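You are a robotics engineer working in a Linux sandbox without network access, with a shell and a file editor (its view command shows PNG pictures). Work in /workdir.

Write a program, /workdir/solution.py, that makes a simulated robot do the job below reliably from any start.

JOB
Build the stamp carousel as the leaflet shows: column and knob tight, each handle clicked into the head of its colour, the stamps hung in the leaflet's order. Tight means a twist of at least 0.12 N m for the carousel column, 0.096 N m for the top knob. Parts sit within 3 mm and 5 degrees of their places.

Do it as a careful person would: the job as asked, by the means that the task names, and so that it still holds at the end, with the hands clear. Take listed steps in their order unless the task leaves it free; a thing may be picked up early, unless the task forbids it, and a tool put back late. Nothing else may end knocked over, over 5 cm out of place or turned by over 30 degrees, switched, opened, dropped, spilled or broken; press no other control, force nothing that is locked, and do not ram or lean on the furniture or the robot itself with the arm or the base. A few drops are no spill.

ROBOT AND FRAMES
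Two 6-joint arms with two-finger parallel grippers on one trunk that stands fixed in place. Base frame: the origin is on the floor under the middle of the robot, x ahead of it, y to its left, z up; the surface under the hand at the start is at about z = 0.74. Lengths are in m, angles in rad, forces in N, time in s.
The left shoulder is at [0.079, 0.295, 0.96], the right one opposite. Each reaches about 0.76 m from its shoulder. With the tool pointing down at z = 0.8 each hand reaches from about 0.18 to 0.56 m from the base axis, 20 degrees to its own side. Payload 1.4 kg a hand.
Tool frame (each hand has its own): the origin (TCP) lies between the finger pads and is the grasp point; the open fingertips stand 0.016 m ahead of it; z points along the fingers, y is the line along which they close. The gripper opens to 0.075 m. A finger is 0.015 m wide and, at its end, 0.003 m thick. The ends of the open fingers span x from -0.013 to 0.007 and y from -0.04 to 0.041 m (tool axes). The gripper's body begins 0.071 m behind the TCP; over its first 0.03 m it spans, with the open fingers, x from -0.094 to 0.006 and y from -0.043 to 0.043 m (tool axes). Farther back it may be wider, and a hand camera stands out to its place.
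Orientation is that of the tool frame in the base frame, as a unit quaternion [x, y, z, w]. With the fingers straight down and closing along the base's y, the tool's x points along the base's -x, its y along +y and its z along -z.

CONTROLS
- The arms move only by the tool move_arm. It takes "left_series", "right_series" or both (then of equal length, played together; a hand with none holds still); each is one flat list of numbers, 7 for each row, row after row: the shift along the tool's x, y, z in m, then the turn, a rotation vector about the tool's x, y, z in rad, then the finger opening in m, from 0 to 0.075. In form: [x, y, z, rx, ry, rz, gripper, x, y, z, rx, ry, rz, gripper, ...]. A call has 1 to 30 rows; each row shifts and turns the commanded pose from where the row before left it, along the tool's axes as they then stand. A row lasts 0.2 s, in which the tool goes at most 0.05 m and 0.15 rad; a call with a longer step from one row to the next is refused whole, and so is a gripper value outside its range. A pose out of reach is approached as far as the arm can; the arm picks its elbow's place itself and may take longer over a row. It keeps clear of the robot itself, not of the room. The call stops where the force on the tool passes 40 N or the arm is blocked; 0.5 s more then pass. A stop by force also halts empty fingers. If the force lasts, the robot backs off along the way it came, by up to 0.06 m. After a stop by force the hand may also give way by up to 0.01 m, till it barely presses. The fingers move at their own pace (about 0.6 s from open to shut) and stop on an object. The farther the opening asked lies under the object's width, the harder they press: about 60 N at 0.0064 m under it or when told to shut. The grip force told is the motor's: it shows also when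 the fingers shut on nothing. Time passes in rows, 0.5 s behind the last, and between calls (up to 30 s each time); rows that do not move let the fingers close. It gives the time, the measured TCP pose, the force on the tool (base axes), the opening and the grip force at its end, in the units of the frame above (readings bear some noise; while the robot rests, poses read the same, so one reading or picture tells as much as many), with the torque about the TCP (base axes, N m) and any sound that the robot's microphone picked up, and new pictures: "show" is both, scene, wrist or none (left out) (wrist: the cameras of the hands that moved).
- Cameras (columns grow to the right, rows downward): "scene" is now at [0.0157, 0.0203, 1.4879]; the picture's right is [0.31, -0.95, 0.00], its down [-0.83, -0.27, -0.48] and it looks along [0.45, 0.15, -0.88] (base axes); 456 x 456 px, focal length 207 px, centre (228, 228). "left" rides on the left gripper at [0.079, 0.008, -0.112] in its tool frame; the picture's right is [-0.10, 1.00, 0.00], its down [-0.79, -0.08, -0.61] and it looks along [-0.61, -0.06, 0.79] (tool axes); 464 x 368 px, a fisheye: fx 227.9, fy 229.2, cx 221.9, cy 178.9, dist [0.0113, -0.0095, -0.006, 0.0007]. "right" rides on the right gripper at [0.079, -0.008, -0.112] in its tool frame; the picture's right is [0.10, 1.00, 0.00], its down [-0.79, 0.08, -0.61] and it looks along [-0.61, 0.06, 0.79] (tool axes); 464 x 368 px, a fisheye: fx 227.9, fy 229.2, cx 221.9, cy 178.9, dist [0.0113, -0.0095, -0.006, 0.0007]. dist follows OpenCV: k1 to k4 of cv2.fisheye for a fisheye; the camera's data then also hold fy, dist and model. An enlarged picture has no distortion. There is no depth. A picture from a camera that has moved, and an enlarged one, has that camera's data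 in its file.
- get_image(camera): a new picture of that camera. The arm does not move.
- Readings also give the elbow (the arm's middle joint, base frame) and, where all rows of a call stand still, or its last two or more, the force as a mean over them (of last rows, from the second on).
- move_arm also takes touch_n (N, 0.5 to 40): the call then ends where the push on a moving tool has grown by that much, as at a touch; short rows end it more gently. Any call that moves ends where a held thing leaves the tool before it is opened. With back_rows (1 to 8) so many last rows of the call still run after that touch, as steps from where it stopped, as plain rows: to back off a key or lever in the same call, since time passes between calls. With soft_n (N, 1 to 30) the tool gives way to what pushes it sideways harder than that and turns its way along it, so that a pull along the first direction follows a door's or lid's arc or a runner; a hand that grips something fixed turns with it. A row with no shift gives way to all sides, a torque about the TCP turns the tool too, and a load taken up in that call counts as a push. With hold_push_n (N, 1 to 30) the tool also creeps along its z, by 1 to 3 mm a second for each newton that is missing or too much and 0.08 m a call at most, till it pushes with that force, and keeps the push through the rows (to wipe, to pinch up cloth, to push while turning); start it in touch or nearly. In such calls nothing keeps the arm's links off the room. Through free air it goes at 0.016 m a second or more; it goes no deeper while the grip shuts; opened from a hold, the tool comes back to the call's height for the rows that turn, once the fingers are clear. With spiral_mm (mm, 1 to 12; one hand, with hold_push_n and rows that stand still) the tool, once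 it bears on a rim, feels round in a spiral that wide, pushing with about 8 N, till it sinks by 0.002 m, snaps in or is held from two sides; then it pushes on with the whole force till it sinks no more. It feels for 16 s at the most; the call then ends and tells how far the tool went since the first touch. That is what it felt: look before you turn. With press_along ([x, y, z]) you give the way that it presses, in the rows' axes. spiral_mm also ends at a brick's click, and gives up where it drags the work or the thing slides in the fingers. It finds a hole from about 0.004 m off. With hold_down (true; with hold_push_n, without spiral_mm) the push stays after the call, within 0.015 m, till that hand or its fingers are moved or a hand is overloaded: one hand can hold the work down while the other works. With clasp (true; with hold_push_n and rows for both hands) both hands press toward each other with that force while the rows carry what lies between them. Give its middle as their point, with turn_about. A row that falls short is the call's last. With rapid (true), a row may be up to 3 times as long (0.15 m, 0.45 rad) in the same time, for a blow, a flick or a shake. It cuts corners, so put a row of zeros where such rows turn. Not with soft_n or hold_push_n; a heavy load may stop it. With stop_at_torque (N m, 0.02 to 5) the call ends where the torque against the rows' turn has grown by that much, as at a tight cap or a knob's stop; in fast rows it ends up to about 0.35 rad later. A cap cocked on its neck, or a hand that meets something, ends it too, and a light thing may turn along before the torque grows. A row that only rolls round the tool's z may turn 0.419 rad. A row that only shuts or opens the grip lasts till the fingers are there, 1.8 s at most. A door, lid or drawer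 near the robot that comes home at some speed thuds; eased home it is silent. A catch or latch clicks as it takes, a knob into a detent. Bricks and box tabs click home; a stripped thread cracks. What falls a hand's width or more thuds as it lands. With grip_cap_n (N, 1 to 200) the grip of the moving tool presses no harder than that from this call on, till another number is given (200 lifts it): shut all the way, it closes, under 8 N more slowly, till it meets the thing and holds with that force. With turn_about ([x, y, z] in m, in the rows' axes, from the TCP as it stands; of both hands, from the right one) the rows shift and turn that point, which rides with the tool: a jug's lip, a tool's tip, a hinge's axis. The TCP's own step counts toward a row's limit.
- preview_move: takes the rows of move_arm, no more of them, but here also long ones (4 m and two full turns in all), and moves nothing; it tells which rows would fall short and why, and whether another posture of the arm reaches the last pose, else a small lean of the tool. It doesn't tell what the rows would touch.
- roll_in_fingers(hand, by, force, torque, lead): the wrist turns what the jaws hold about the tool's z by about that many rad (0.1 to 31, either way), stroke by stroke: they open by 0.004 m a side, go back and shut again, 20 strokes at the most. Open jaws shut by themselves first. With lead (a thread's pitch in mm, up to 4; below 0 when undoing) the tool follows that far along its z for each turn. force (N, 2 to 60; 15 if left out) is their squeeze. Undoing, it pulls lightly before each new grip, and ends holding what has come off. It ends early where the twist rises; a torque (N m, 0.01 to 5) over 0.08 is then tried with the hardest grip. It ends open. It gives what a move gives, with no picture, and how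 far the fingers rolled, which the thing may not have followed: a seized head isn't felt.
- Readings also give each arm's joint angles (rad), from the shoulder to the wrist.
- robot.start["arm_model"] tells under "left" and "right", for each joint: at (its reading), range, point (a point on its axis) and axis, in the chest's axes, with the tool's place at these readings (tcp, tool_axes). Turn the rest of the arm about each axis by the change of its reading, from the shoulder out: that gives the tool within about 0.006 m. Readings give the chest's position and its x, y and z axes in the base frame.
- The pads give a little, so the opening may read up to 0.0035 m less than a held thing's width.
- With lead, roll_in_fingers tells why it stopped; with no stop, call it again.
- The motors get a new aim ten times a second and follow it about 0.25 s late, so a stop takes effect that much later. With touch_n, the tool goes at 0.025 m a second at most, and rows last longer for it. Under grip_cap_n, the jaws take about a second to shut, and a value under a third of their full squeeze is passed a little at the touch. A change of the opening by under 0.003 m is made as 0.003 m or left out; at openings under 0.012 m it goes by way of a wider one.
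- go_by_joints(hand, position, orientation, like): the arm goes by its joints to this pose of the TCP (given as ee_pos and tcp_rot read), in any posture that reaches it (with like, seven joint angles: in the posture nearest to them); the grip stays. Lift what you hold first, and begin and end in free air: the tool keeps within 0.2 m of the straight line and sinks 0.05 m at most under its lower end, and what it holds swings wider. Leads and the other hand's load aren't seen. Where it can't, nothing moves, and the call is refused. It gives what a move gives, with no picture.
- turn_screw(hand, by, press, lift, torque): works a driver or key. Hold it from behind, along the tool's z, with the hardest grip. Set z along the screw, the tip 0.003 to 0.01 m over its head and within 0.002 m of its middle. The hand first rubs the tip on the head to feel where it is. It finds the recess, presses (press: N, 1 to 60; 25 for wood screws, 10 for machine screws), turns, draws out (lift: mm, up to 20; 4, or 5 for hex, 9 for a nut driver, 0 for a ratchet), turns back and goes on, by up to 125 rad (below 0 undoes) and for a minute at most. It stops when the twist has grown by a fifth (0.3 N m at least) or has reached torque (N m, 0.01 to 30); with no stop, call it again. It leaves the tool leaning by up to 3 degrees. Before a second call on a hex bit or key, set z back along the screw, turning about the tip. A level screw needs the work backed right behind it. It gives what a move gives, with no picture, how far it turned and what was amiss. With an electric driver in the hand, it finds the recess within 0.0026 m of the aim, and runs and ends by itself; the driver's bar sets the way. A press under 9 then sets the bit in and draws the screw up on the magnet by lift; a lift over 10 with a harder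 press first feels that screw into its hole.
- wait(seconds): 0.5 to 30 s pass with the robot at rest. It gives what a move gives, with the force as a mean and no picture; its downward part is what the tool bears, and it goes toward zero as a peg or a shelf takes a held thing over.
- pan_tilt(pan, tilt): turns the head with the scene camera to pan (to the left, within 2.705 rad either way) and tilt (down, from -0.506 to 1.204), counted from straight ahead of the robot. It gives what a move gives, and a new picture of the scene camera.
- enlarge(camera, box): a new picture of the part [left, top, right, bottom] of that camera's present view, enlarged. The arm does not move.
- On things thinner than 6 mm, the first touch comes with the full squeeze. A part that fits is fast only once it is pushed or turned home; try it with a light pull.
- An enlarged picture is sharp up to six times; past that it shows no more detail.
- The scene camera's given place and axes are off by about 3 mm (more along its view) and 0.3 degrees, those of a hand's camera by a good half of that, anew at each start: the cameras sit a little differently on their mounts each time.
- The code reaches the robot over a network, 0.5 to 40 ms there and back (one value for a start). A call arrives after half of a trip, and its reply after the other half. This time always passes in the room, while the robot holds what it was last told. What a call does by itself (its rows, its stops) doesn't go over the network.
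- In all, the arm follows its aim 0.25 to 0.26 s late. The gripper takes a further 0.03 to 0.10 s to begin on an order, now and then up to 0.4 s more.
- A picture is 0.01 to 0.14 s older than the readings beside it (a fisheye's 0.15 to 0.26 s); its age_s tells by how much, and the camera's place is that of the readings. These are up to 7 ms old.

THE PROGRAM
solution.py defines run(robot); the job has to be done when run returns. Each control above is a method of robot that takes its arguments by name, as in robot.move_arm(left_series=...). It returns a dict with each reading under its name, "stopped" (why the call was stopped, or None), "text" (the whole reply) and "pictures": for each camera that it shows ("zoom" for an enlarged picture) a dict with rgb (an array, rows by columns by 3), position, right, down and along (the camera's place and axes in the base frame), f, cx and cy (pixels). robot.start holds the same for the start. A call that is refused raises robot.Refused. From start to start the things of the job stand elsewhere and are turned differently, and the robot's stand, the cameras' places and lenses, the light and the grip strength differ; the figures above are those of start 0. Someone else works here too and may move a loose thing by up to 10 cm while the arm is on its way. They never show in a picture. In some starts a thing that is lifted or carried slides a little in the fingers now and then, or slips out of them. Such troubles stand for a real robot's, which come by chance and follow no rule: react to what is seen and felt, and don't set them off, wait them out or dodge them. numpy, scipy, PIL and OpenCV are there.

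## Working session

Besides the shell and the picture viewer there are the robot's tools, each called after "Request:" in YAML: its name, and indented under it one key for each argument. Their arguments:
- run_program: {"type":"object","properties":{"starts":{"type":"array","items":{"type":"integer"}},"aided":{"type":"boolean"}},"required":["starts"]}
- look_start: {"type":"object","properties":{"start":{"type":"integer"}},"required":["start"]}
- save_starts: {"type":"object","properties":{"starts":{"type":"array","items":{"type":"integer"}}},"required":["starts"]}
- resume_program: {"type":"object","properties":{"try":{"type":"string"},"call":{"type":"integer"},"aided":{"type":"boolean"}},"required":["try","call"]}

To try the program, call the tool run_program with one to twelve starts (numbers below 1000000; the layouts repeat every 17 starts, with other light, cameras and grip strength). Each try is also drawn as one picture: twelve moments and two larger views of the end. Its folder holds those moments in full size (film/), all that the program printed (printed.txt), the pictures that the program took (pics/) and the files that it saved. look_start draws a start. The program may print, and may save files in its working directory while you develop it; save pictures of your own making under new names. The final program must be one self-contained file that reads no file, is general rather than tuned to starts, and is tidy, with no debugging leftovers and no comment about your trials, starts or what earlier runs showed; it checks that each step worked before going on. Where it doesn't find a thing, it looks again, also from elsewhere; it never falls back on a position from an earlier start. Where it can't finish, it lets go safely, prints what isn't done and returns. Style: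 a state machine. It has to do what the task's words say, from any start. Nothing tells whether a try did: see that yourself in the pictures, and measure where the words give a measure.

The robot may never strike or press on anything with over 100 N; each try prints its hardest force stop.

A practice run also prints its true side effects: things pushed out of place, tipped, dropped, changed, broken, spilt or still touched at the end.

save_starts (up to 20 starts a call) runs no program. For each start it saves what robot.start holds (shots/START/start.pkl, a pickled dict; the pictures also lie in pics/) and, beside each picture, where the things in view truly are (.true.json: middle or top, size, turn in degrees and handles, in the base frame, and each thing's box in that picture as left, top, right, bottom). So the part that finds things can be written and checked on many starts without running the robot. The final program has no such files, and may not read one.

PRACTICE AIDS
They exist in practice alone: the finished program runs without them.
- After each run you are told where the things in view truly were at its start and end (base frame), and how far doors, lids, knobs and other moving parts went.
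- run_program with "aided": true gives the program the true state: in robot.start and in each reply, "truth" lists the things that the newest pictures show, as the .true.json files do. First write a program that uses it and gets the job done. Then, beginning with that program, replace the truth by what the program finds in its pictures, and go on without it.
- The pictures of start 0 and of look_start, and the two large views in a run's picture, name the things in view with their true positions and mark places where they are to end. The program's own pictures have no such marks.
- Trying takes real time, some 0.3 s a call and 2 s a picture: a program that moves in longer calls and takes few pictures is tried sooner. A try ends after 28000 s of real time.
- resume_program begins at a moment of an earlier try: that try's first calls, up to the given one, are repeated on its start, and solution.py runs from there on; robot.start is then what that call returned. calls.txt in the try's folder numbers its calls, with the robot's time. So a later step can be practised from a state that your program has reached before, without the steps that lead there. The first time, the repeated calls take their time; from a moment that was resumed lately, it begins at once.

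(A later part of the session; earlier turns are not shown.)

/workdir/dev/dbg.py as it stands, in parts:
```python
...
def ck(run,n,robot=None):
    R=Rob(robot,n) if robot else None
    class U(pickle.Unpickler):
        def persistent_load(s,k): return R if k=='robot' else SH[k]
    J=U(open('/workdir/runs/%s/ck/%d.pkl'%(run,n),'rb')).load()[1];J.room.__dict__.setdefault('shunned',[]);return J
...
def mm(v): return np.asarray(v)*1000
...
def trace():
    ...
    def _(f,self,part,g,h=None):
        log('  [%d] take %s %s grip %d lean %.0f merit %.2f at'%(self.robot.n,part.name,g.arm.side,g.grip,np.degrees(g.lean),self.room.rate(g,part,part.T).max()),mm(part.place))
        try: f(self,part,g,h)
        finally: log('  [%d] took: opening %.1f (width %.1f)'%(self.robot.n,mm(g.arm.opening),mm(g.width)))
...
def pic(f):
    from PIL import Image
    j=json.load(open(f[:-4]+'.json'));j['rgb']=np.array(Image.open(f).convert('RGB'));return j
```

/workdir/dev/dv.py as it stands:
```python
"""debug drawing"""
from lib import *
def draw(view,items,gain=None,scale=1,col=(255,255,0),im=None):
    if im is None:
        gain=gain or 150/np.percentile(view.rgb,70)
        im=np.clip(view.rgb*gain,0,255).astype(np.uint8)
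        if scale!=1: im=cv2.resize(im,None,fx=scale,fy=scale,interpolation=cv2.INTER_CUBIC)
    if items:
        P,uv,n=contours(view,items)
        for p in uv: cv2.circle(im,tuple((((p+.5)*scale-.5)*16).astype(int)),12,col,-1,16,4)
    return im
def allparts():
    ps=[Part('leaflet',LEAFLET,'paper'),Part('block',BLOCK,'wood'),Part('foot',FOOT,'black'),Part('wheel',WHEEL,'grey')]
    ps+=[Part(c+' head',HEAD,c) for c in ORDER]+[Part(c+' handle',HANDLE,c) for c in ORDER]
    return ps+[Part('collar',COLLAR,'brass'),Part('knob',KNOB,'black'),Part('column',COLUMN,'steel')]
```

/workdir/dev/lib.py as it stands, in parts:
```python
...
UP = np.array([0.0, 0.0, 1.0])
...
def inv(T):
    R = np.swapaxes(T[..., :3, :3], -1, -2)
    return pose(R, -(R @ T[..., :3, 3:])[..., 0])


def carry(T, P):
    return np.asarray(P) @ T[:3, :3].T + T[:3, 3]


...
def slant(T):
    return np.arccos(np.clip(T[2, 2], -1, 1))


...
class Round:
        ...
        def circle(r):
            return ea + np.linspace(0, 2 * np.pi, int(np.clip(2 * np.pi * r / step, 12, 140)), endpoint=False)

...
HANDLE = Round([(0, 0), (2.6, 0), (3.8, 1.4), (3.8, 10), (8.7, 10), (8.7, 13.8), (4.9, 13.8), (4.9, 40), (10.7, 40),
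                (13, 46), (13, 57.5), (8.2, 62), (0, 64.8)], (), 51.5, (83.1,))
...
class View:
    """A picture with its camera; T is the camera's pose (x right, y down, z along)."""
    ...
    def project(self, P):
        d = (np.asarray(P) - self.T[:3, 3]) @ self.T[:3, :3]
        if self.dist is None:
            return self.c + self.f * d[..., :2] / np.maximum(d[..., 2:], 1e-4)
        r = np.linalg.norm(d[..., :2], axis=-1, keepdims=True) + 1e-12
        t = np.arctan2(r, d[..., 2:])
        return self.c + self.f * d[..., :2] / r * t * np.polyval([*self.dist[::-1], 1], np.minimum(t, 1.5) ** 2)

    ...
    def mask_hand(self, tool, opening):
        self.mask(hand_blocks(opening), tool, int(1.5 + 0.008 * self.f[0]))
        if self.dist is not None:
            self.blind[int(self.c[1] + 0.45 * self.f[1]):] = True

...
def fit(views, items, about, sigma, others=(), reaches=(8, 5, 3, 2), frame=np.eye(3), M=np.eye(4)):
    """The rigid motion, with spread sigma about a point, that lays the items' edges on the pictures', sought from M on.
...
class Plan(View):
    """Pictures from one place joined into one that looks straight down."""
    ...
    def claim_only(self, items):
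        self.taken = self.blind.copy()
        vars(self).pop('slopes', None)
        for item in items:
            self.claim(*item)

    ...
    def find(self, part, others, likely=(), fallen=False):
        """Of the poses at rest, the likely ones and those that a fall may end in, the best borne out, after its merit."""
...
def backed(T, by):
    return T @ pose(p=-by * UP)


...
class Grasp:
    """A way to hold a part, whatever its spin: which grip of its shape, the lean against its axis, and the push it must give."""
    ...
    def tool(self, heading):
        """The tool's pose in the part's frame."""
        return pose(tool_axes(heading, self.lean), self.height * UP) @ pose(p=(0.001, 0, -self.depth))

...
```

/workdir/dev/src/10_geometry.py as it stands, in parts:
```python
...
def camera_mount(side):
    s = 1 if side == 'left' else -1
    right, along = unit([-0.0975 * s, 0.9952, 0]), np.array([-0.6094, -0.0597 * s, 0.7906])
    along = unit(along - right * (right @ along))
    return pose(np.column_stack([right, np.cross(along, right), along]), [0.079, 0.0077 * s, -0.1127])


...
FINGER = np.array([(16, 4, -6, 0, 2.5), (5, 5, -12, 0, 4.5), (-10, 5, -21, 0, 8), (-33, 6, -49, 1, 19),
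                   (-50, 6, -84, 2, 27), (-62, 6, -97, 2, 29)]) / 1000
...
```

Request:
run_program:
  starts: [105,86]
  aided: true

```text
start 105: the program ran to its end; ended at 2203 s after 1195 calls; force stops 0; side effects: none; picture: runs/068_start105/film.png
truly, at the start (base frame, m): carousel foot middle [0.56, 0.157, 0.757], turned 130.0 degrees; stamp wheel middle [0.5, 0.452, 0.752], turned -113.0 degrees; brass collar middle [0.524, 0.293, 0.745], turned 112.0 degrees; stamp head middle [0.353, 0.045, 0.752], turned 151.0 degrees; stamp head middle [0.453, -0.115, 0.752], turned 91.0 degrees; stamp head middle [0.414, -0.044, 0.752], turned 169.0 degrees; stamp head middle [0.693, -0.081, 0.752], turned 49.0 degrees; stamp head middle [0.335, -0.048, 0.752], turned 5.0 degrees; stamp head middle [0.339, -0.209, 0.752], turned 106.0 degrees; carousel column middle [0.355, 0.197, 0.751], turned -180.0 degrees; top knob middle [0.408, 0.108, 0.754], turned 54.0 degrees; stamp handle middle [0.51, -0.184, 0.752], turned -123.0 degrees; stamp handle middle [0.438, -0.221, 0.752], turned -118.0 degrees; stamp handle middle [0.413, 0.05, 0.752], turned -73.0 degrees; stamp handle middle [0.705, -0.152, 0.752], turned 134.0 degrees; stamp handle middle [0.385, -0.125, 0.752], turned -97.0 degrees
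truly, at the end (base frame, m): carousel foot middle [0.426, 0.275, 0.757], turned 113.0 degrees; stamp wheel middle [0.425, 0.275, 0.869], turned -135.0 degrees; brass collar middle [0.425, 0.275, 0.887], turned 88.0 degrees; stamp head middle [0.369, 0.292, 0.819], turned 93.0 degrees; stamp head middle [0.385, 0.235, 0.819], turned -102.0 degrees; stamp head middle [0.44, 0.217, 0.819], turned -170.0 degrees; carousel column middle [0.426, 0.275, 0.833], turned -40.0 degrees; top knob middle [0.426, 0.275, 0.907], turned 171.0 degrees; stamp handle middle [0.482, 0.258, 0.853], turned -22.0 degrees; stamp handle middle [0.467, 0.316, 0.853], turned -62.0 degrees; stamp handle middle [0.412, 0.332, 0.853], turned -102.0 degrees; stamp handle middle [0.369, 0.292, 0.853], turned -141.0 degrees; stamp handle middle [0.385, 0.235, 0.853], turned 154.0 degrees; stamp handle middle [0.44, 0.217, 0.853], turned -140.0 degrees; care tray middle [0.46, 0.72, 0.755], turned -90.0 degrees
[1195] The stamp carousel is built.
calls 1195 robot 2203 s real 2113 s

start 86: the program ran to its end; ended at 2416 s after 1317 calls; force stops 1, the hardest at 40 N; side effects: none; picture: runs/068_start86/film.png
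truly, at the start (base frame, m): carousel foot middle [0.51, -0.04, 0.757], turned 93.0 degrees; stamp wheel middle [0.518, 0.316, 0.752], turned 177.0 degrees; brass collar middle [0.428, 0.088, 0.745], turned 137.0 degrees; stamp head middle [0.318, -0.199, 0.752], turned 176.0 degrees; stamp head middle [0.393, -0.025, 0.752], turned -3.0 degrees; stamp head middle [0.417, -0.193, 0.752], turned -134.0 degrees; stamp head middle [0.358, -0.126, 0.752], turned -45.0 degrees; stamp head middle [0.413, -0.122, 0.752], turned 12.0 degrees; stamp head middle [0.428, -0.358, 0.752], turned 51.0 degrees; carousel column middle [0.355, 0.236, 0.751], turned -179.0 degrees; top knob middle [0.452, 0.186, 0.754], turned -18.0 degrees; stamp handle middle [0.357, -0.284, 0.752], turned -165.0 degrees; stamp handle middle [0.599, 0.133, 0.752], turned -155.0 degrees; stamp handle middle [0.515, 0.109, 0.752], turned -27.0 degrees; stamp handle middle [0.725, -0.24, 0.752], turned 107.0 degrees; stamp handle middle [0.547, -0.315, 0.752], turned -177.0 degrees
truly, at the end (base frame, m): carousel foot middle [0.377, 0.241, 0.757], turned 98.0 degrees; stamp wheel middle [0.376, 0.241, 0.869], turned 155.0 degrees; brass collar middle [0.377, 0.241, 0.887], turned -144.0 degrees; stamp head middle [0.324, 0.264, 0.819], turned 11.0 degrees; stamp head middle [0.328, 0.207, 0.819], turned 74.0 degrees; carousel column middle [0.377, 0.241, 0.833], turned -49.0 degrees; top knob middle [0.377, 0.241, 0.907], turned 87.0 degrees; stamp handle middle [0.43, 0.216, 0.853], turned 160.0 degrees; stamp handle middle [0.424, 0.275, 0.853], turned -18.0 degrees; stamp handle middle [0.371, 0.3, 0.853], turned 114.0 degrees; stamp handle middle [0.324, 0.264, 0.853], turned 144.0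 degrees; stamp handle middle [0.328, 0.207, 0.853], turned 169.0 degrees; stamp handle middle [0.381, 0.183, 0.853], turned -140.0 degrees; care tray middle [0.46, 0.57, 0.755], turned -90.0 degrees; handle block middle [0.55, -0.21, 0.748], turned -90.0 degrees
[167] Setback: the foot is not where it was
[427] Setback: the left arm stopped: stopped in row 8 (left hand): the held thing left the tool; the commanded pose is now the measured one
[949] Setback: the hand is held off the green handle
[975] Setback: the right arm stopped: stopped in row 7 (right hand): the force on the tool passed its limit at 40 N (the readings are from after the stop); the commanded pose is now the measured one
[1317] The stamp carousel is built.
calls 1317 robot 2416 s real 2303 s
```

```bash
cd /workdir; grep -n -A32 "take green handle" runs/068_start105/log.txt | head -60; echo ------; grep -n -B3 -A75 "take green handle" runs/068_start86/log.txt | head -150
```

```text
444:  [894] take green handle right grip 1 lean 125 merit -2.16 at [ 719.9 -161.3  753.6]
445-  [896] locate(0) 0.95 [-0.9 -0.2  0.6 -1.2  3.5  2.9]
446-  [896] sight green handle 0.96 [ 0.  -0.3  0.  -8.6]
447-  [899] settle(2) [-0.6 -0.1 -0.7 -2.  -0.7  2.2]
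448-  [903] settle(3) [-0.3  0.4  0.8 -6.2 -7.3  1.9]
449-  [904] took: opening 25.0 (width 26.0)
450-  [905] put green handle at [427.   13.6 753.6]
451-  [907] locate(0) 0.95 [-0.6  0.7  0.9  1.4 -0.6  3.5]
452-  [907] hold 0.88 [-0.1 -0.  -0.   0.1 -0.1  0.1]
453-  [912] locate(0) 0.82 [ 0.8 -1.  -0.3 -0.8 -1.2 -2.3]
454-  [912] sight green handle 0.89 [  3.1  -2.7   0.  -40.5]
455-== [912] LOOK ['green stamp']  robot 1742 s, real 1642 s
456-  [923] sight foot 0.88 [ 0.   0.  -0.  -0.3]
457-  [923] wheel tilt 65 stamps [ 0.4 -0.8  0. ] [-0.  -0.1 -0. ] [-0.4 -1.   0.1]
458-== [923] JOIN ['green stamp']  robot 1749 s, real 1652 s
459:  [923] take green handle left grip 0 lean 60 merit -0.41 at [430.5  10.4 753.6]
460-  [925] locate(0) 0.95 [-1.  -0.1  0.7 -6.  -4.7 -1. ]
461-  [925] sight green handle 0.93 [-0.3 -0.5 -0.  -1.8]
462-  [927] settle(1) [ 0.1  0.4 -0.5 -4.9  1.6  6.4]
463-  [928] settle(0) [-0.1  0.  -0.6  1.   0.2  3.3]
464-  [929] took: opening 25.2 (width 26.0)
465-  [933] locate(0) 0.89 [ 0.6  0.1  0.3 -1.6 -0.4  1.3]
466-  [934] hold 0.91 [ 0.4  0.4  0.   0.1 -0.7 -0.1]
467-  [934] sight green head 0.83 [ 0.1  0.3 -0.  -0. ]
468-  [935] lower 28.7 () -> [ 1.  -1.6 29.5] [0.  5.2] from [ 0.8  1.2 30.7] [ 6.6 -2. ]
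469-  [945] lower 19.7 (1.0,) -> [-3.4  0.5 16.7] [ 8.  -1.2] from [-0.2  0.7 21.7] [ 9.4 -2. ]
470-  [946] lower 14.7 (1.0,) -> [-1.8  1.3 15.2] [ 8.7 -7.6] from [-2.8  2.  16.7] [ 8.  -1.2]
471-== [949] LOOK ['green stamp']  robot 1804 s, real 1705 s
472-  [960] sight foot 0.88 [ 0.   0.  -0.  -0.1]
473-  [960] wheel tilt 65 stamps [ 0.4 -0.8  0. ] [-0.  -0.1 -0. ] [-0.4 -1.1  0.1]
474-  [960] confirm moved green head [-1.5  0.8 -0.   0. ]
475-  [960] confirm moved green handle [-2.3  1.   0.  -0. ]
476-== [960] PRESS ['green stamp']  robot 1812 s, real 1716 s
477:  [960] take green handle left grip 0 lean 10 merit -0.10 at [395.4 128.7 806.7]
478-  [962] locate(0) 0.89 [ 0.4 -0.4 -0.7  2.1  1.5  1.2]
479-  [962] sight green handle 0.74 [-0.5  0.2 -0.   0. ]
480-  [964] settle(1) [ 0.5 -0.6  0.5 -5.1  2.1 -1. ]
481-  [967] settle(2) [-0.9  0.3 -0.5  1.   5.3  5.3]
482-  [968] took: opening 25.2 (width 26.0)
483-  [969] lower 13.7 (8,) -> [-1.5  0.2 14.3] [ 4.2 -1.2] from [-1.3 -0.4 15.2] [0.5 0.8]
484-  [970] heard: snap
485-  [970] lower 13.7 (14,) -> [-1.8  0.3 12.8] [ 8.1 -1. ] from [-1.3 -0.7 14.3] [ 4.2 -1.2]
486-== [970] HANG ['green stamp']  robot 1834 s, real 1734 s
487-  [973] locate(0) 0.90 [ 0.3  0.8 -0.2  0.7  0.8  2.8]
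488-  [975] locate(0) 0.86 [ 0.4 -0.6  0.1 -0.2 -0.2 -1.4]
489-  [975] sight wheel 0.88 [0.  0.1 0.  1.1]
490-  [976] hold 0.86 [-1.4 -0.1  1.7  1.2 -8.9 -0.2]
491-  [978] settle(1) [-0.2 -0.3 -0.5 -2.9  3.9 -1.5]
492-  [980] settle(0) [-0.3  0.4  0.3 -1.5  2.3  6.5]
493-== [984] LOOK ['blue stamp']  robot 1862 s, real 1766 s
494-  [995] sight foot 0.88 [-0.2  0.  -0.   0. ]
495-  [995] wheel tilt 58 stamps [ 0.4 -0.8  0. ] [-0.  -0.1 -0. ] [-0.5 -1.   0.1] [ 0.3 -1.5  0.1]
496-== [995] JOIN ['blue stamp']  robot 1867 s, real 1775 s
497-  [995] take blue handle right grip 0 lean -85 merit -0.11 at [ 369.  -115.9  753.6]
498-  [997] locate(0) 0.94 [-0.4  0.3  0.6  1.5  0.6  3.9]
499-  [997] sight blue handle 0.94 [-0.2 -0.  -0.   2.8]
500-  [999] settle(1) [ 0.4  0.3  0.8 -0.5 -4.1  8. ]
501-  [1001] settle(1) [-0.1  0.2  1.1  1.6  1.5  2. ]
502-  [1002] took: opening 25.5 (width 26.0)
503-  [1003] put blue handle at [ 417.  -139.3  753.6]
------
461-  [937] sight foot 0.90 [-0.   0.3 -0.   0.5]
462-  [937] wheel tilt 55 stamps [ 0.4  0.  -0. ] [0.6 0.5 0. ] [ 0.6 -0.7  0. ]
463-== [937] JOIN ['green stamp']  robot 1764 s, real 1641 s
464:  [937] take green handle right grip 2 lean -85 merit -2.78 at [ 731.9 -258.7  753.6]
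465-  [939] locate(0) 0.89 [-1.  -0.4  0.3  0.2  0.6 -0.5]
466-  [939] sight green handle 0.91 [ -0.3   0.4  -0.  -10.6]
467-  [940] settle(0) [ 0.3 -0.4  0.8 -0.9  1.1  1.4]
468-  [942] locate(0) 0.76 [ 0.9 -0.2  0.7  0.9 -2.2  0.6]
469-  [949] settle(7) [ 0.6 -0.3  4.2  0.8  4.   2.8]
470-  [949] took: opening 32.0 (width 26.0)
471-!! [949] Setback: the hand is held off the green handle
472-== [949] RECOVER ['green stamp']  robot 1800 s, real 1673 s
473-== [951] LOOK ['green stamp']  robot 1804 s, real 1676 s
474-  [962] sight foot 0.91 [-0.  0. -0. -0.]
475-  [962] wheel tilt 55 stamps [ 0.4  0.  -0. ] [0.6 0.4 0. ] [ 0.6 -0.7  0. ]
476-  [962] confirm moved green handle [ 1.4  0.8 -0.  21. ]
477-== [962] JOIN ['green stamp']  robot 1812 s, real 1686 s
478:  [962] take green handle right grip 2 lean 100 merit -3.02 at [ 733.  -257.5  753.6]
479-  [964] locate(0) 0.85 [-1.1 -0.2 -0.5  0.5  1.9 -0.9]
480-  [964] sight green handle 0.88 [-0.3  0.2  0.  -9.8]
481-  [966] settle(1) [ 0.3  0.8  0.9 -4.9 -6.7  0. ]
482-  [968] locate(0) 0.61 [-0.2  0.3  0.9  0.8 -1.5 -1.7]
483-  [968] locate(12) 0.87 [-6.2  0.2  0.8  5.2  0.4 -3.2]
484-  [971] settle(3) [ 0.7  0.2  1.9 -2.  -3.9 -3.2]
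485-  [973] took: opening 25.2 (width 26.0)
486-  [974] STOPPED: stopped in row 7 (right hand): the force on the tool passed its limit at 40 N (the readings are from after the stop); the commanded pose is now the measured one
487-!! [975] Setback: the right arm stopped: stopped in row 7 (right hand): the force on the tool passed its limit at 40 N (the readings are from after the stop); the commanded pose is now the measured one
488-== [975] RECOVER ['green stamp']  robot 1848 s, real 1723 s
489-  [976] put green handle at [ 416.  -238.8  753.6]
490-  [978] locate(0) 0.95 [-0.3  0.3 -0.1  1.8  0.2 -0.8]
491-  [978] hold 0.88 [-4.   0.5 -7.8  0.1 -8.2  0.3]
492-  [983] locate(0) 0.82 [ 0.   0.3 -0.2 -0.5  0.   1.3]
493-  [983] sight green handle 0.91 [  1.4  -3.5   0.  -44.6]
494-== [983] LOOK ['green stamp']  robot 1866 s, real 1743 s
495-  [994] sight foot 0.89 [-0.  0. -0. -0.]
496-  [994] wheel tilt 55 stamps [ 0.4 -0.  -0. ] [0.6 0.4 0. ] [ 0.6 -0.7  0. ]
497-== [994] JOIN ['green stamp']  robot 1872 s, real 1752 s
498:  [994] take green handle right grip 0 lean 85 merit -0.09 at [ 418.2 -241.5  753.6]
499-  [996] locate(0) 0.93 [ 0.   0.3  0.1  2.9 -1.2  0.2]
500-  [996] sight green handle 0.86 [  0.1  -0.1  -0.  -10. ]
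501-  [1000] settle(3) [-0.6 -0.6 -1.6 -6.5  2.9  2.9]
502-  [1002] settle(1) [-0.7  0.3  0.3  0.9  3.5  4.3]
503-  [1003] took: opening 25.2 (width 26.0)
504-  [1004] put green handle at [396.6 -22.4 753.6]
505-  [1006] locate(0) 0.94 [-0.  -0.1  0.4 -3.3 -2.1  1. ]
506-  [1006] hold 0.96 [-0.   0.2 -0.  -0.  -0.1  0. ]
507-  [1011] locate(0) 0.92 [ 0.3 -0.3 -0.4 -0.3  0.8 -1. ]
508-  [1011] sight green handle 0.92 [-0.1  0.4 -0.  -5.3]
509-== [1011] LOOK ['green stamp']  robot 1916 s, real 1794 s
510-  [1022] sight foot 0.90 [ 0.   0.  -0.  -0.1]
511-  [1022] wheel tilt 55 stamps [ 0.4 -0.  -0. ] [0.6 0.4 0. ] [ 0.6 -0.8  0. ]
512-== [1022] JOIN ['green stamp']  robot 1923 s, real 1804 s
513:  [1022] take green handle left grip 0 lean 50 merit -0.40 at [396.  -22.5 753.6]
514-  [1024] locate(0) 0.96 [ 0.8  0.5  0.8 -1.7 -1.5  0.6]
515-  [1024] sight green handle 0.98 [-0.1  0.2  0.   6.6]
516-  [1026] settle(1) [-0.2 -0.9  0.3 -1.  -6.7 -2.2]
517-  [1029] settle(2) [-0.6 -0.1  0.2  1.5 -1.4 -1. ]
518-  [1030] took: opening 25.2 (width 26.0)
519-  [1034] locate(0) 0.93 [ 0.8  0.4  0.   0.5 -0.6  2.1]
520-  [1035] hold 0.90 [-0.3  0.2 -0.  -0.1 -0.2  0.1]
521-  [1035] sight green head 0.82 [ 0.2 -0.5  0.  -0. ]
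522-  [1036] lower 28.7 () -> [ 0.3 -0.9 30.1] [-2.4  3.5] from [-0.7 -0.6 30.9] [ 3.  -0.8]
523-  [1039] lower 19.7 (1.0,) -> [-1.9  3.6 15. ] [  9.  -17.2] from [-0.1  0.4 24. ] [ 1.3 -1.3]
524-  [1040] lower 14.7 (1.0,) -> [-2.   2.  15.2] [ 7.  -8.3] from [-3.8 -1.5 15. ] [  9.  -17.2]
525-== [1043] LOOK ['green stamp']  robot 1969 s, real 1842 s
526-  [1054] sight foot 0.91 [ 0.  -0.  -0.  -0.1]
527-  [1054] wheel tilt 55 stamps [ 0.4 -0.  -0. ] [0.6 0.4 0. ] [ 0.6 -0.8  0. ]
528-  [1054] confirm moved green head [-2.1  2.4 -0.  -0. ]
529-  [1054] confirm moved green handle [-2.   2.5  0.   0. ]
530-== [1054] PRESS ['green stamp']  robot 1977 s, real 1853 s
531:  [1054] take green handle left grip 0 lean 20 merit -0.20 at [ 355.2 -123.9  806.7]
532-  [1056] locate(0) 0.93 [ 0.6  0.6 -0.  -0.8 -0.6  0. ]
533-  [1056] sight green handle 0.83 [ 0.  -0.3  0.  -0. ]
534-  [1059] settle(2) [ 0.2 -0.4  0.1 -8.6  6.7  0.2]
535-  [1062] settle(2) [ 0.6 -0.1 -0.5 -8.5  6.4 -4.5]
536-  [1063] took: opening 25.2 (width 26.0)
537-  [1064] lower 13.7 (8,) -> [-0.2 -1.  15.5] [2.8 6.6] from [ 0.2  0.2 15.2] [8.3 4.8]
538-  [1065] heard: snap
539-  [1065] lower 13.7 (14,) -> [-0.1 -2.2 14.7] [ 0.8 10.8] from [ 0.8 -0.5 15.5] [2.8 6.6]
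540-== [1065] HANG ['green stamp']  robot 2002 s, real 1871 s
541-  [1069] locate(0) 0.85 [-0.   0.5  0.6 -0.4  0.2  0.4]
542-  [1071] locate(0) 0.88 [0.1 0.7 0.  1.3 1.8 2.5]
543-  [1071] sight wheel 0.95 [ 0.  -0.  -0.  -1.6]
544-  [1072] hold 0.81 [-0.1  0.5  0.  -2.6 -0.1  0.9]
545-  [1074] settle(1) [-0.1  0.5  0.7 -0.4 -3.8  5.8]
546-  [1076] settle(0) [ 0.2 -0.4 -0.2 -1.4  4.4 -0.2]
547-== [1080] LOOK ['blue stamp']  robot 2038 s, real 1918 s
548-  [1091] sight foot 0.88 [-0.1  0.1 -0.   0.4]
549-  [1091] wheel tilt 54 stamps [0.3 0.  0. ] [0.6 0.5 0. ] [ 0.7 -0.7  0. ] [-1.   0.4 -0. ]
550-== [1091] JOIN ['blue stamp']  robot 2042 s, real 1926 s
551-  [1091] take blue handle right grip 2 lean 100 merit -2.53 at [ 566.9 -314.1  753.6]
552-  [1093] locate(0) 0.87 [ 0.3  0.7  0.9 -2.5 -3.1 -0.3]
553-  [1093] sight blue handle 0.89 [ 0.5  0.6  0.  -9.6]
554-  [1096] settle(2) [-0.2  0.2 -0.9  7.6  1.1 -3.5]
555-  [1098] locate(0) 0.91 [-0.4 -0.2 -0.2 -1.5  2.6  0.8]
556-  [1100] settle(2) [-0.   0.4  0.1  2.2 -0.6  6. ]
557-  [1102] took: opening 25.2 (width 26.0)
558-  [1103] put blue handle at [396.6 -22.4 753.6]
559-  [1105] locate(0) 0.96 [ 0.3  0.3  0.2 -3.3 -0.9 -3. ]
560-  [1105] hold 0.95 [ 0.1  0.1 -0.  -0.   0.  -0.1]
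561-  [1110] locate(0) 0.89 [-0.6  0.7 -0.  -2.2  1.9  0.2]
562-  [1110] sight blue handle 0.91 [ 0.8  0.   0.  -9.7]
563-== [1110] LOOK ['blue stamp']  robot 2092 s, real 1979 s
564-  [1121] sight foot 0.89 [-0.  0. -0. -0.]
565-  [1121] wheel tilt 54 stamps [0.4 0.  0. ] [0.6 0.5 0. ] [ 0.7 -0.7  0. ] [-1.1  0.4 -0. ]
566-== [1121] JOIN ['blue stamp']  robot 2100 s, real 1989 s
567-  [1121] take blue handle left grip 0 lean 50 merit -0.40 at [398.  -21.9 753.6]
568-  [1123] locate(0) 0.96 [ 0.1  0.2  0.6 -2.5 -2.1 -1.6]
569-  [1123] sight blue handle 0.96 [ 0.  -0.2 -0.  11.5]
570-  [1127] settle(3) [-0.8  0.2 -0.2 -0.   4.8  1.2]
571-  [1131] settle(3) [-0.8  0.1 -0.1 -5.   8.4  7.3]
572-  [1132] took: opening 25.2 (width 26.0)
573-  [1136] locate(0) 0.91 [ 0.1 -0.2 -0.2  0.4 -0.1 -2.1]
574-  [1137] hold 0.88 [ 0.1  0.4 -0.  -1.1  0.2  1.2]
575-  [1137] sight blue head 0.84 [ 0.2 -0.2  0.  -0.1]
576-  [1138] lower 28.7 () -> [ 0.4 -0.  28.5] [1.8 2.4] from [-0.   1.3 31.1] [-3.8 -2.4]
577-  [1141] lower 19.7 (1.0,) -> [-1.7  3.4 14.8] [ 6.9 -8.4] from [-0.3  0.7 22.8] [ 4.7 -1.7]
578-  [1142] lower 14.7 (1.0,) -> [-0.2  1.4 15. ] [ 2.  -2.7] from [-3.8  0.7 14.8] [ 6.9 -8.4]
579-== [1145] LOOK ['blue stamp']  robot 2149 s, real 2033 s
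580-  [1156] sight foot 0.90 [ 0.  -0.  -0.  -0.1]
581-  [1156] wheel tilt 54 stamps [0.3 0.  0. ] [0.6 0.6 0. ] [ 0.7 -0.7  0. ] [-1.2  0.4 -0. ]
582-  [1156] confirm moved blue head [ 0.   1.8 -0.   0. ]
583-  [1156] confirm moved blue handle [-0.1  1.8  0.   0. ]
584-== [1156] PRESS ['blue stamp']  robot 2157 s, real 2043 s
585-  [1156] take blue handle left grip 0 lean 20 merit -0.93 at [ 412.4 -120.9  806.7]
586-  [1158] locate(0) 0.97 [ 0.4  0.4 -0.2 -2.  -0.4 -0.7]
587-  [1158] sight blue handle 0.83 [ 0.1 -0.4 -0.   0. ]
588-  [1162] settle(3) [  0.9  -0.7   1.  -10.1   0.1  -5.8]
589-  [1165] settle(2) [ 0.9 -0.1 -0.1 -2.9  0.4 -0.4]
590-  [1166] took: opening 25.2 (width 26.0)
591-  [1167] lower 13.7 (8,) -> [ 0.2 -0.7 15.6] [1.  4.9] from [ 0.3  0.3 15.2] [2.4 2.1]
592-  [1168] lower 13.7 (14,) -> [ 0.7 -2.2 15.5] [-3.7  7. ] from [ 0.7 -0.3 15.6] [1.  4.9]
593-  [1169] heard: snap
594-  [1169] lower 13.7 (19,) -> [ 0.4 -2.6 14.9] [-4.2  6.4] from [ 2.2 -0.7 15.5] [-3.7  7. ]
595-== [1169] HANG ['blue stamp']  robot 2184 s, real 2064 s
596-  [1172] locate(0) 0.90 [ 0.2  0.3  0.  -1.7  0.7 -3. ]
597-  [1174] locate(0) 0.94 [ 0.4  0.  -0.4  0.2  1.5 -0.6]
598-  [1174] sight wheel 0.96 [-0.  -0.   0.  -0.6]
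599-  [1175] hold 0.82 [-0.3  0.5  0.   0.7 -2.7 -0.3]
600-  [1177] settle(1) [-0.5 -0.1 -0.6 -0.8  2.  -0.6]
601-  [1180] settle(1) [-0.5  0.5 -0.6  0.9 -0.2 -1.3]
602-== [1184] LOOK ['purple stamp']  robot 2214 s, real 2104 s
603-  [1195] sight foot 0.88 [-0.1 -0.4 -0.  -0.5]
604-  [1195] wheel tilt 17 stamps [ 0.2 -0.1  0. ] [0.5 0.6 0. ] [ 0.6 -0.4  0. ] [-1.  1. -0.] [ 1.1 -0.5 -0. ]
605-== [1195] JOIN ['purple stamp']  robot 2219 s, real 2113 s
606-  [1195] take purple handle right grip 0 lean 90 merit -0.15 at [354.1  38.2 753.6]
```

```bash
cd /workdir/dev; cat > t_far.py <<'E'
from dbg import *
d='/workdir/runs/067_start105/pics/'
J=ck('068_start105',894)
room=J.room
h=room['green handle']
for n in (901,924,952):
    views=[View(pic(d+'%d_scene.png'%n))]+[View(pic(d+'%d_zoom.png'%(n+k))) for k in range(1,9)]
    plan=Plan(views)
    h.T=None
    plan.claim_only(room.fences)
    m,T=plan.find(h,[room['block'].item,room['leaflet'].item])
    print(n,m,mm(carry(T,HANDLE.bulb)),np.degrees(np.arctan2(T[1,2],T[0,2])),np.degrees(slant(T)))
    if n==901: T1=T
    if n==924: T2=T
for n,T,g,back in ((911,T1,1,.045),(934,T2,2,.045),(939,T2,2,0)):
    best=[]
    for lean in (115,120,125,130,135):
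        G=Grasp(J.arms[1],HANDLE,g,np.radians(lean))
        P=inv(backed(G.tool(0.),back))
        v=View(pic(d+'%d_right.png'%n),J.arms[1].cal.mount)
        v.mask_hand(np.eye(4),G.opening)
        M,s,H=fit([v],[(HANDLE,P)],carry(P,HANDLE.bulb),[.005]*3+[.1]*3,(),(10,8,5,3,2,2))
        print(n,lean,'%.2f'%s,mm(carry(M@P,.052*UP)-carry(P,.052*UP)),'lean %.0f'%np.degrees(np.arccos(-(M@P)[2,2])),mm((M@P)[1,2]))
E
python3 t_far.py; grep -n "^896\|^89[5-9]\|^90[0-5]" ../runs/068_start105/moves.txt;  grep  "^93[7-9]\|^94[0-9]\|^96[3-9]\|^97[0-5]" ../runs/068_start86/moves.txt
```

```text
901 0.7587851303032846 [ 719.7 -161.2  753.6] -45.87928319126399 83.09999706576819
924 0.7677815867172348 [ 748.8 -114.8  753.6] -16.990417550948273 83.0999996212806
952 0.7348079022516067 [752.9 -70.3 753.6] 6.4177433794168595 83.10000007387751
911 115 0.76 [-0.6  0.9  1.7] lean 117 -3.979466877625718
911 120 0.89 [-0.4  0.9  1.7] lean 123 -11.004523025777317
911 125 0.96 [0.2 0.8 0.8] lean 125 -7.019617984212808
911 130 0.80 [0.4 0.8 0.5] lean 129 1.3355598103244855
911 135 0.75 [0.4 0.8 0.2] lean 133 -2.551899741567224
934 115 0.70 [-0.6 -0.   1.3] lean 117 32.586278848872084
934 120 0.89 [-0.4 -0.1  1.3] lean 122 -3.4758266340258075
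934 125 0.88 [ 0.1 -0.1  0.5] lean 125 2.651706882783427
934 130 0.81 [ 0.5 -0.2 -0.2] lean 129 8.682358398850457
934 135 0.74 [ 0.2 -0.2  0.1] lean 133 3.3437590720509656
939 115 0.60 [ 0.5 -0.1  1.6] lean 116 10.835291701525883
939 120 0.97 [ 1.2 -0.1  0.3] lean 125 -2.1703212157130114
939 125 0.98 [ 1.3 -0.2  0.2] lean 125 -1.9517924097510861
939 130 0.75 [ 0.6 -0.1  1. ] lean 129 5.2630832485401715
939 135 0.66 [ 0.6 -0.1  0.5] lean 135 -1.1217833530554264
472:895 r 1710.7 rows 21 a [0.31, 1.16, 0.95, 0.39, -0.47, -1.03] short [ 4.6 -1.5  3.8 -8.  -6.3 -0.3] pull [ 6.5 -6.6  0.3 -8.3 -2.2  2.7] 
473:897 r 1713.8 rows 5 a [0.3, 1.27, 0.79, 0.42, -0.48, -1.02] short [-0.2  4.7 -2.7 -2.8  0.3 -2.5] pull [ 2.9 -1.  -5.7 -3.6  3.4  1. ] 
474:898 r 1715.2 rows 1 a [0.3, 1.28, 0.82, 0.39, -0.48, -1.02] short [ -0.7  -1.2 -20.6  16.1   1.2  -1.9] pull [  2.6  -6.3 -22.9  13.6   4.2   1.4] 
475:899 r 1716.5 rows 1 a [0.3, 1.28, 0.8, 0.41, -0.48, -1.02] short [ 0.5  0.4 -2.9  0.3 -0.7  3.2] pull [ 3.5 -4.7 -7.5  0.6  2.5  5.3] 
476:900 r 1718.6 rows 5 a [0.28, 1.39, 0.62, 0.47, -0.46, -1.01] short [-1.1  4.3 -8.3  6.7 -2.1  0. ] pull [  2.2  -1.3 -11.2   5.    1.3   2.9] 
477:901 r 1720.0 rows 1 a [0.28, 1.38, 0.64, 0.45, -0.47, -1.01] short [ -0.5   5.5 -13.8  12.2  -3.4  -0.2] pull [  2.7  -0.2 -16.4  10.1   0.1   2.7] 
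478:902 r 1721.3 rows 1 a [0.28, 1.38, 0.64, 0.45, -0.47, -1.01] short [-0.6 -0.  -0.2 -0.6 -5.1  0.8] pull [ 2.6 -5.3 -3.5 -1.7 -1.8  3.4] 
479:903 r 1722.6 rows 1 a [0.28, 1.38, 0.65, 0.45, -0.47, -1.01] short [-0.3  3.8 -7.3  5.3 -1.5 -4.6] pull [  2.9  -1.8 -10.2   3.7   0.7  -0.4] 
480:905 r 1725.9 rows 5 a [0.29, 1.34, 0.64, 0.5, -0.47, -1.01] short [-1.2  3.5 -6.5 -3.3  1.9  1. ] pull [ 2.2 -2.1 -9.5 -4.3  4.8  3.6] 
938 r 1784.5 rows 26 a [0.09, 1.11, 0.98, 0.55, 0.09, 1.81] short [-0.3  0.6 -3.5  1.8  0.9  3.2] pull [ 1.8 -3.6 -6.7  0.5  3.6  5.6] 
940 r 1787.6 rows 5 a [0.1, 1.22, 0.84, 0.58, 0.08, 1.8] short [ 0.9 -1.7  7.2 -6.8 -0.4 -2.3] pull [ 2.6 -5.8  3.3 -7.   2.5  1.3] 
941 r 1789.9 rows 6 a [0.1, 1.32, 0.7, 0.61, 0.08, 1.79] short [ 1.6 -3.2 10.  -6.8  0.3  5.3] pull [ 3.1 -7.3  6.4 -7.3  3.1  7.5] 
943 r 1792.2 rows 1 a [0.1, 1.32, 0.68, 0.62, 0.08, 1.8] short [-0.4  0.6 18.4 -6.4  4.5 -0.3] pull [ 1.7 -3.9 14.3 -6.8  6.7  2.9] 
944 r 1793.6 rows 1 a [0.1, 1.32, 0.7, 0.58, 0.08, 1.8] short [ 0.6 -3.1  6.3 29.2 -0.4  0.3] pull [ 2.4 -7.2  2.9 23.6  3.5  3.2] 
945 r 1794.9 rows 1 a [0.1, 1.32, 0.7, 0.61, 0.09, 1.81] short [ 0.1  6.5 -1.6  8.6 -1.  -4.9] pull [ 2.1  1.5 -3.5  6.7  3.  -0.8] 
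946 r 1796.3 rows 1 a [0.1, 1.32, 0.72, 0.59, 0.09, 1.81] short [ 0.7 -4.1 -3.8 25.3 -0.8 -2.7] pull [ 2.5 -8.2 -5.6 22.9  3.1 -0.1] 
947 r 1797.7 rows 1 a [0.1, 1.32, 0.7, 0.61, 0.09, 1.81] short [-0.9  5.5  4.7  2.7 -1.5 -3.9] pull [ 1.4  0.6  1.8  2.9  2.6 -1.3] 
948 r 1799.0 rows 1 a [0.1, 1.33, 0.7, 0.58, 0.09, 1.81] short [-1.3 -9.8 17.1 24.  -4.5 -6.6] pull [  1.2 -13.4  14.5  22.3  -0.2  -3.8] 
949 r 1800.5 rows 1 a [0.1, 1.32, 0.69, 0.63, 0.08, 1.8] short [ 0.4  6.6  1.5 -5.2  0.6 -0.3] pull [ 2.3  1.5  1.2 -2.3  3.4  0.3] 
963 r 1830.4 rows 19 a [0.04, 1.12, 0.94, 0.51, -0.13, -1.28] short [ 3.1 -5.2  8.  -6.9  0.3 -2.1] pull [ 4.4 -8.9  4.3 -7.3  2.5  1.4] 
965 r 1833.5 rows 5 a [0.04, 1.25, 0.78, 0.55, -0.14, -1.28] short [ -0.8 -18.1  25.6 -19.    2.3  -3.9] pull [  1.6 -20.9  21.5 -18.3   4.   -0. ] 
966 r 1834.8 rows 1 a [0.04, 1.23, 0.82, 0.52, -0.14, -1.28] short [ -1.4   6.8 -13.6  14.    0.6  -4.7] pull [  1.3   1.3 -15.6  10.5   2.7  -0.6] 
967 r 1837.1 rows 6 a [0.03, 1.36, 0.62, 0.58, -0.13, -1.28] short [  0.6 -10.7  16.7  -1.9  -6.9  -2.2] pull [  2.6 -14.7  13.4  -3.4  -3.    1.3] 
969 r 1840.0 rows 1 a [0.03, 1.4, 0.55, 0.61, -0.13, -1.27] short [ -0.7  14.2 -31.   33.1  -5.1   1.8] pull [  1.7   7.9 -32.4  27.6  -1.6   4.4] 
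970 r 1841.5 rows 1 a [0.03, 1.39, 0.55, 0.6, -0.13, -1.27] short [-0.6  6.8 -5.5 16.4 -5.9 -1.9] pull [ 1.8  2.6 -9.5 14.3 -2.7  1.9] 
971 r 1842.9 rows 1 a [0.04, 1.42, 0.5, 0.65, -0.14, -1.28] short [-0.9  0.5  4.4 -1.3  2.2  1.2] pull [ 1.6 -3.1  0.  -0.1  2.8  4.2] 
```

```bash
cd /workdir/dev; grep -n -A8 "def camera_mount" src/10_geometry.py; cat > t_fing.py <<'E'
from dbg import *
import glob
ims=[]
for run in ('067_start105','067_start104','067_start93','068_start86'):
    f=sorted(glob.glob('/workdir/runs/%s/pics/*_right.png'%run))[1]
    v=View(pic(f),camera_mount('right'))
    im=np.clip(v.rgb*150./np.percentile(v.rgb,70),0,255).astype(np.uint8)
    S=4
    im=cv2.resize(im,None,fx=S,fy=S,interpolation=cv2.INTER_CUBIC)
    for s in (1,-1):
        for z,x0,x1,y0,y1 in FINGER[:4]:
            for x in (x0,x1):
                for y in (y0,y1):
                    p=v.project(np.array([x,s*(0.0375+y),z]))
                    cv2.circle(im,tuple((((p+.5)*S-.5)*16).astype(int)),24,(255,255,0),-1,16,4)
    ims.append(im[125*S:245*S,120*S:320*S]);print(f)
cv2.imwrite('/workdir/tmp/m.png',np.vstack([np.hstack(ims[:2]),np.hstack(ims[2:])])[...,::-1])
E
python3 t_fing.py; ls /workdir/shots/0 /workdir/shots/0/pics; head -c 600 /workdir/shots/0/pics/000_right.true.json
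```

```text
178:def camera_mount(side):
179-    s = 1 if side == 'left' else -1
180-    right, along = unit([-0.0975 * s, 0.9952, 0]), np.array([-0.6094, -0.0597 * s, 0.7906])
181-    along = unit(along - right * (right @ along))
182-    return pose(np.column_stack([right, np.cross(along, right), along]), [0.079, 0.0077 * s, -0.1127])
183-
184-
185-def tool_axes(heading, lean=0.0):
186-    """Tool pointing down, its camera on the side away from the heading, its tip leaning to the heading."""
/workdir/runs/067_start105/pics/021_right.png
/workdir/runs/067_start104/pics/020_right.png
/workdir/runs/067_start93/pics/020_right.png
/workdir/runs/068_start86/pics/020_right.png
/workdir/shots/0:
pics
start.pkl

/workdir/shots/0/pics:
000_left.json
000_left.png
000_left.true.json
000_right.json
000_right.png
000_right.true.json
000_scene.json
000_scene.png
000_scene.true.json
{"time_s": 0.0, "things": [{"name": "carousel foot", "centre": [0.418, 0.264, 0.757], "size": [0.112, 0.112, 0.034], "yaw": -169.0, "tilt": 0, "foot_top_z": [0.74, 0.774], "box": [339, 167, 386, 213]}, {"name": "stamp wheel", "centre": [0.442, 0.45, 0.752], "size": [0.159, 0.16, 0.024], "yaw": -17.0, "tilt": 0, "foot_top_z": [0.74, 0.764], "box": [382, 180, 430, 228]}, {"name": "brass collar", "centre": [0.395, 0.112, 0.745], "size": [0.024, 0.024, 0.011], "yaw": -8.0, "tilt": 0, "foot_top_z": [0.74, 0.751], "box": [299, 164, 313, 178]}, {"name": "stamp head", "centre": [0.341, 0.029, 0.752], 
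```

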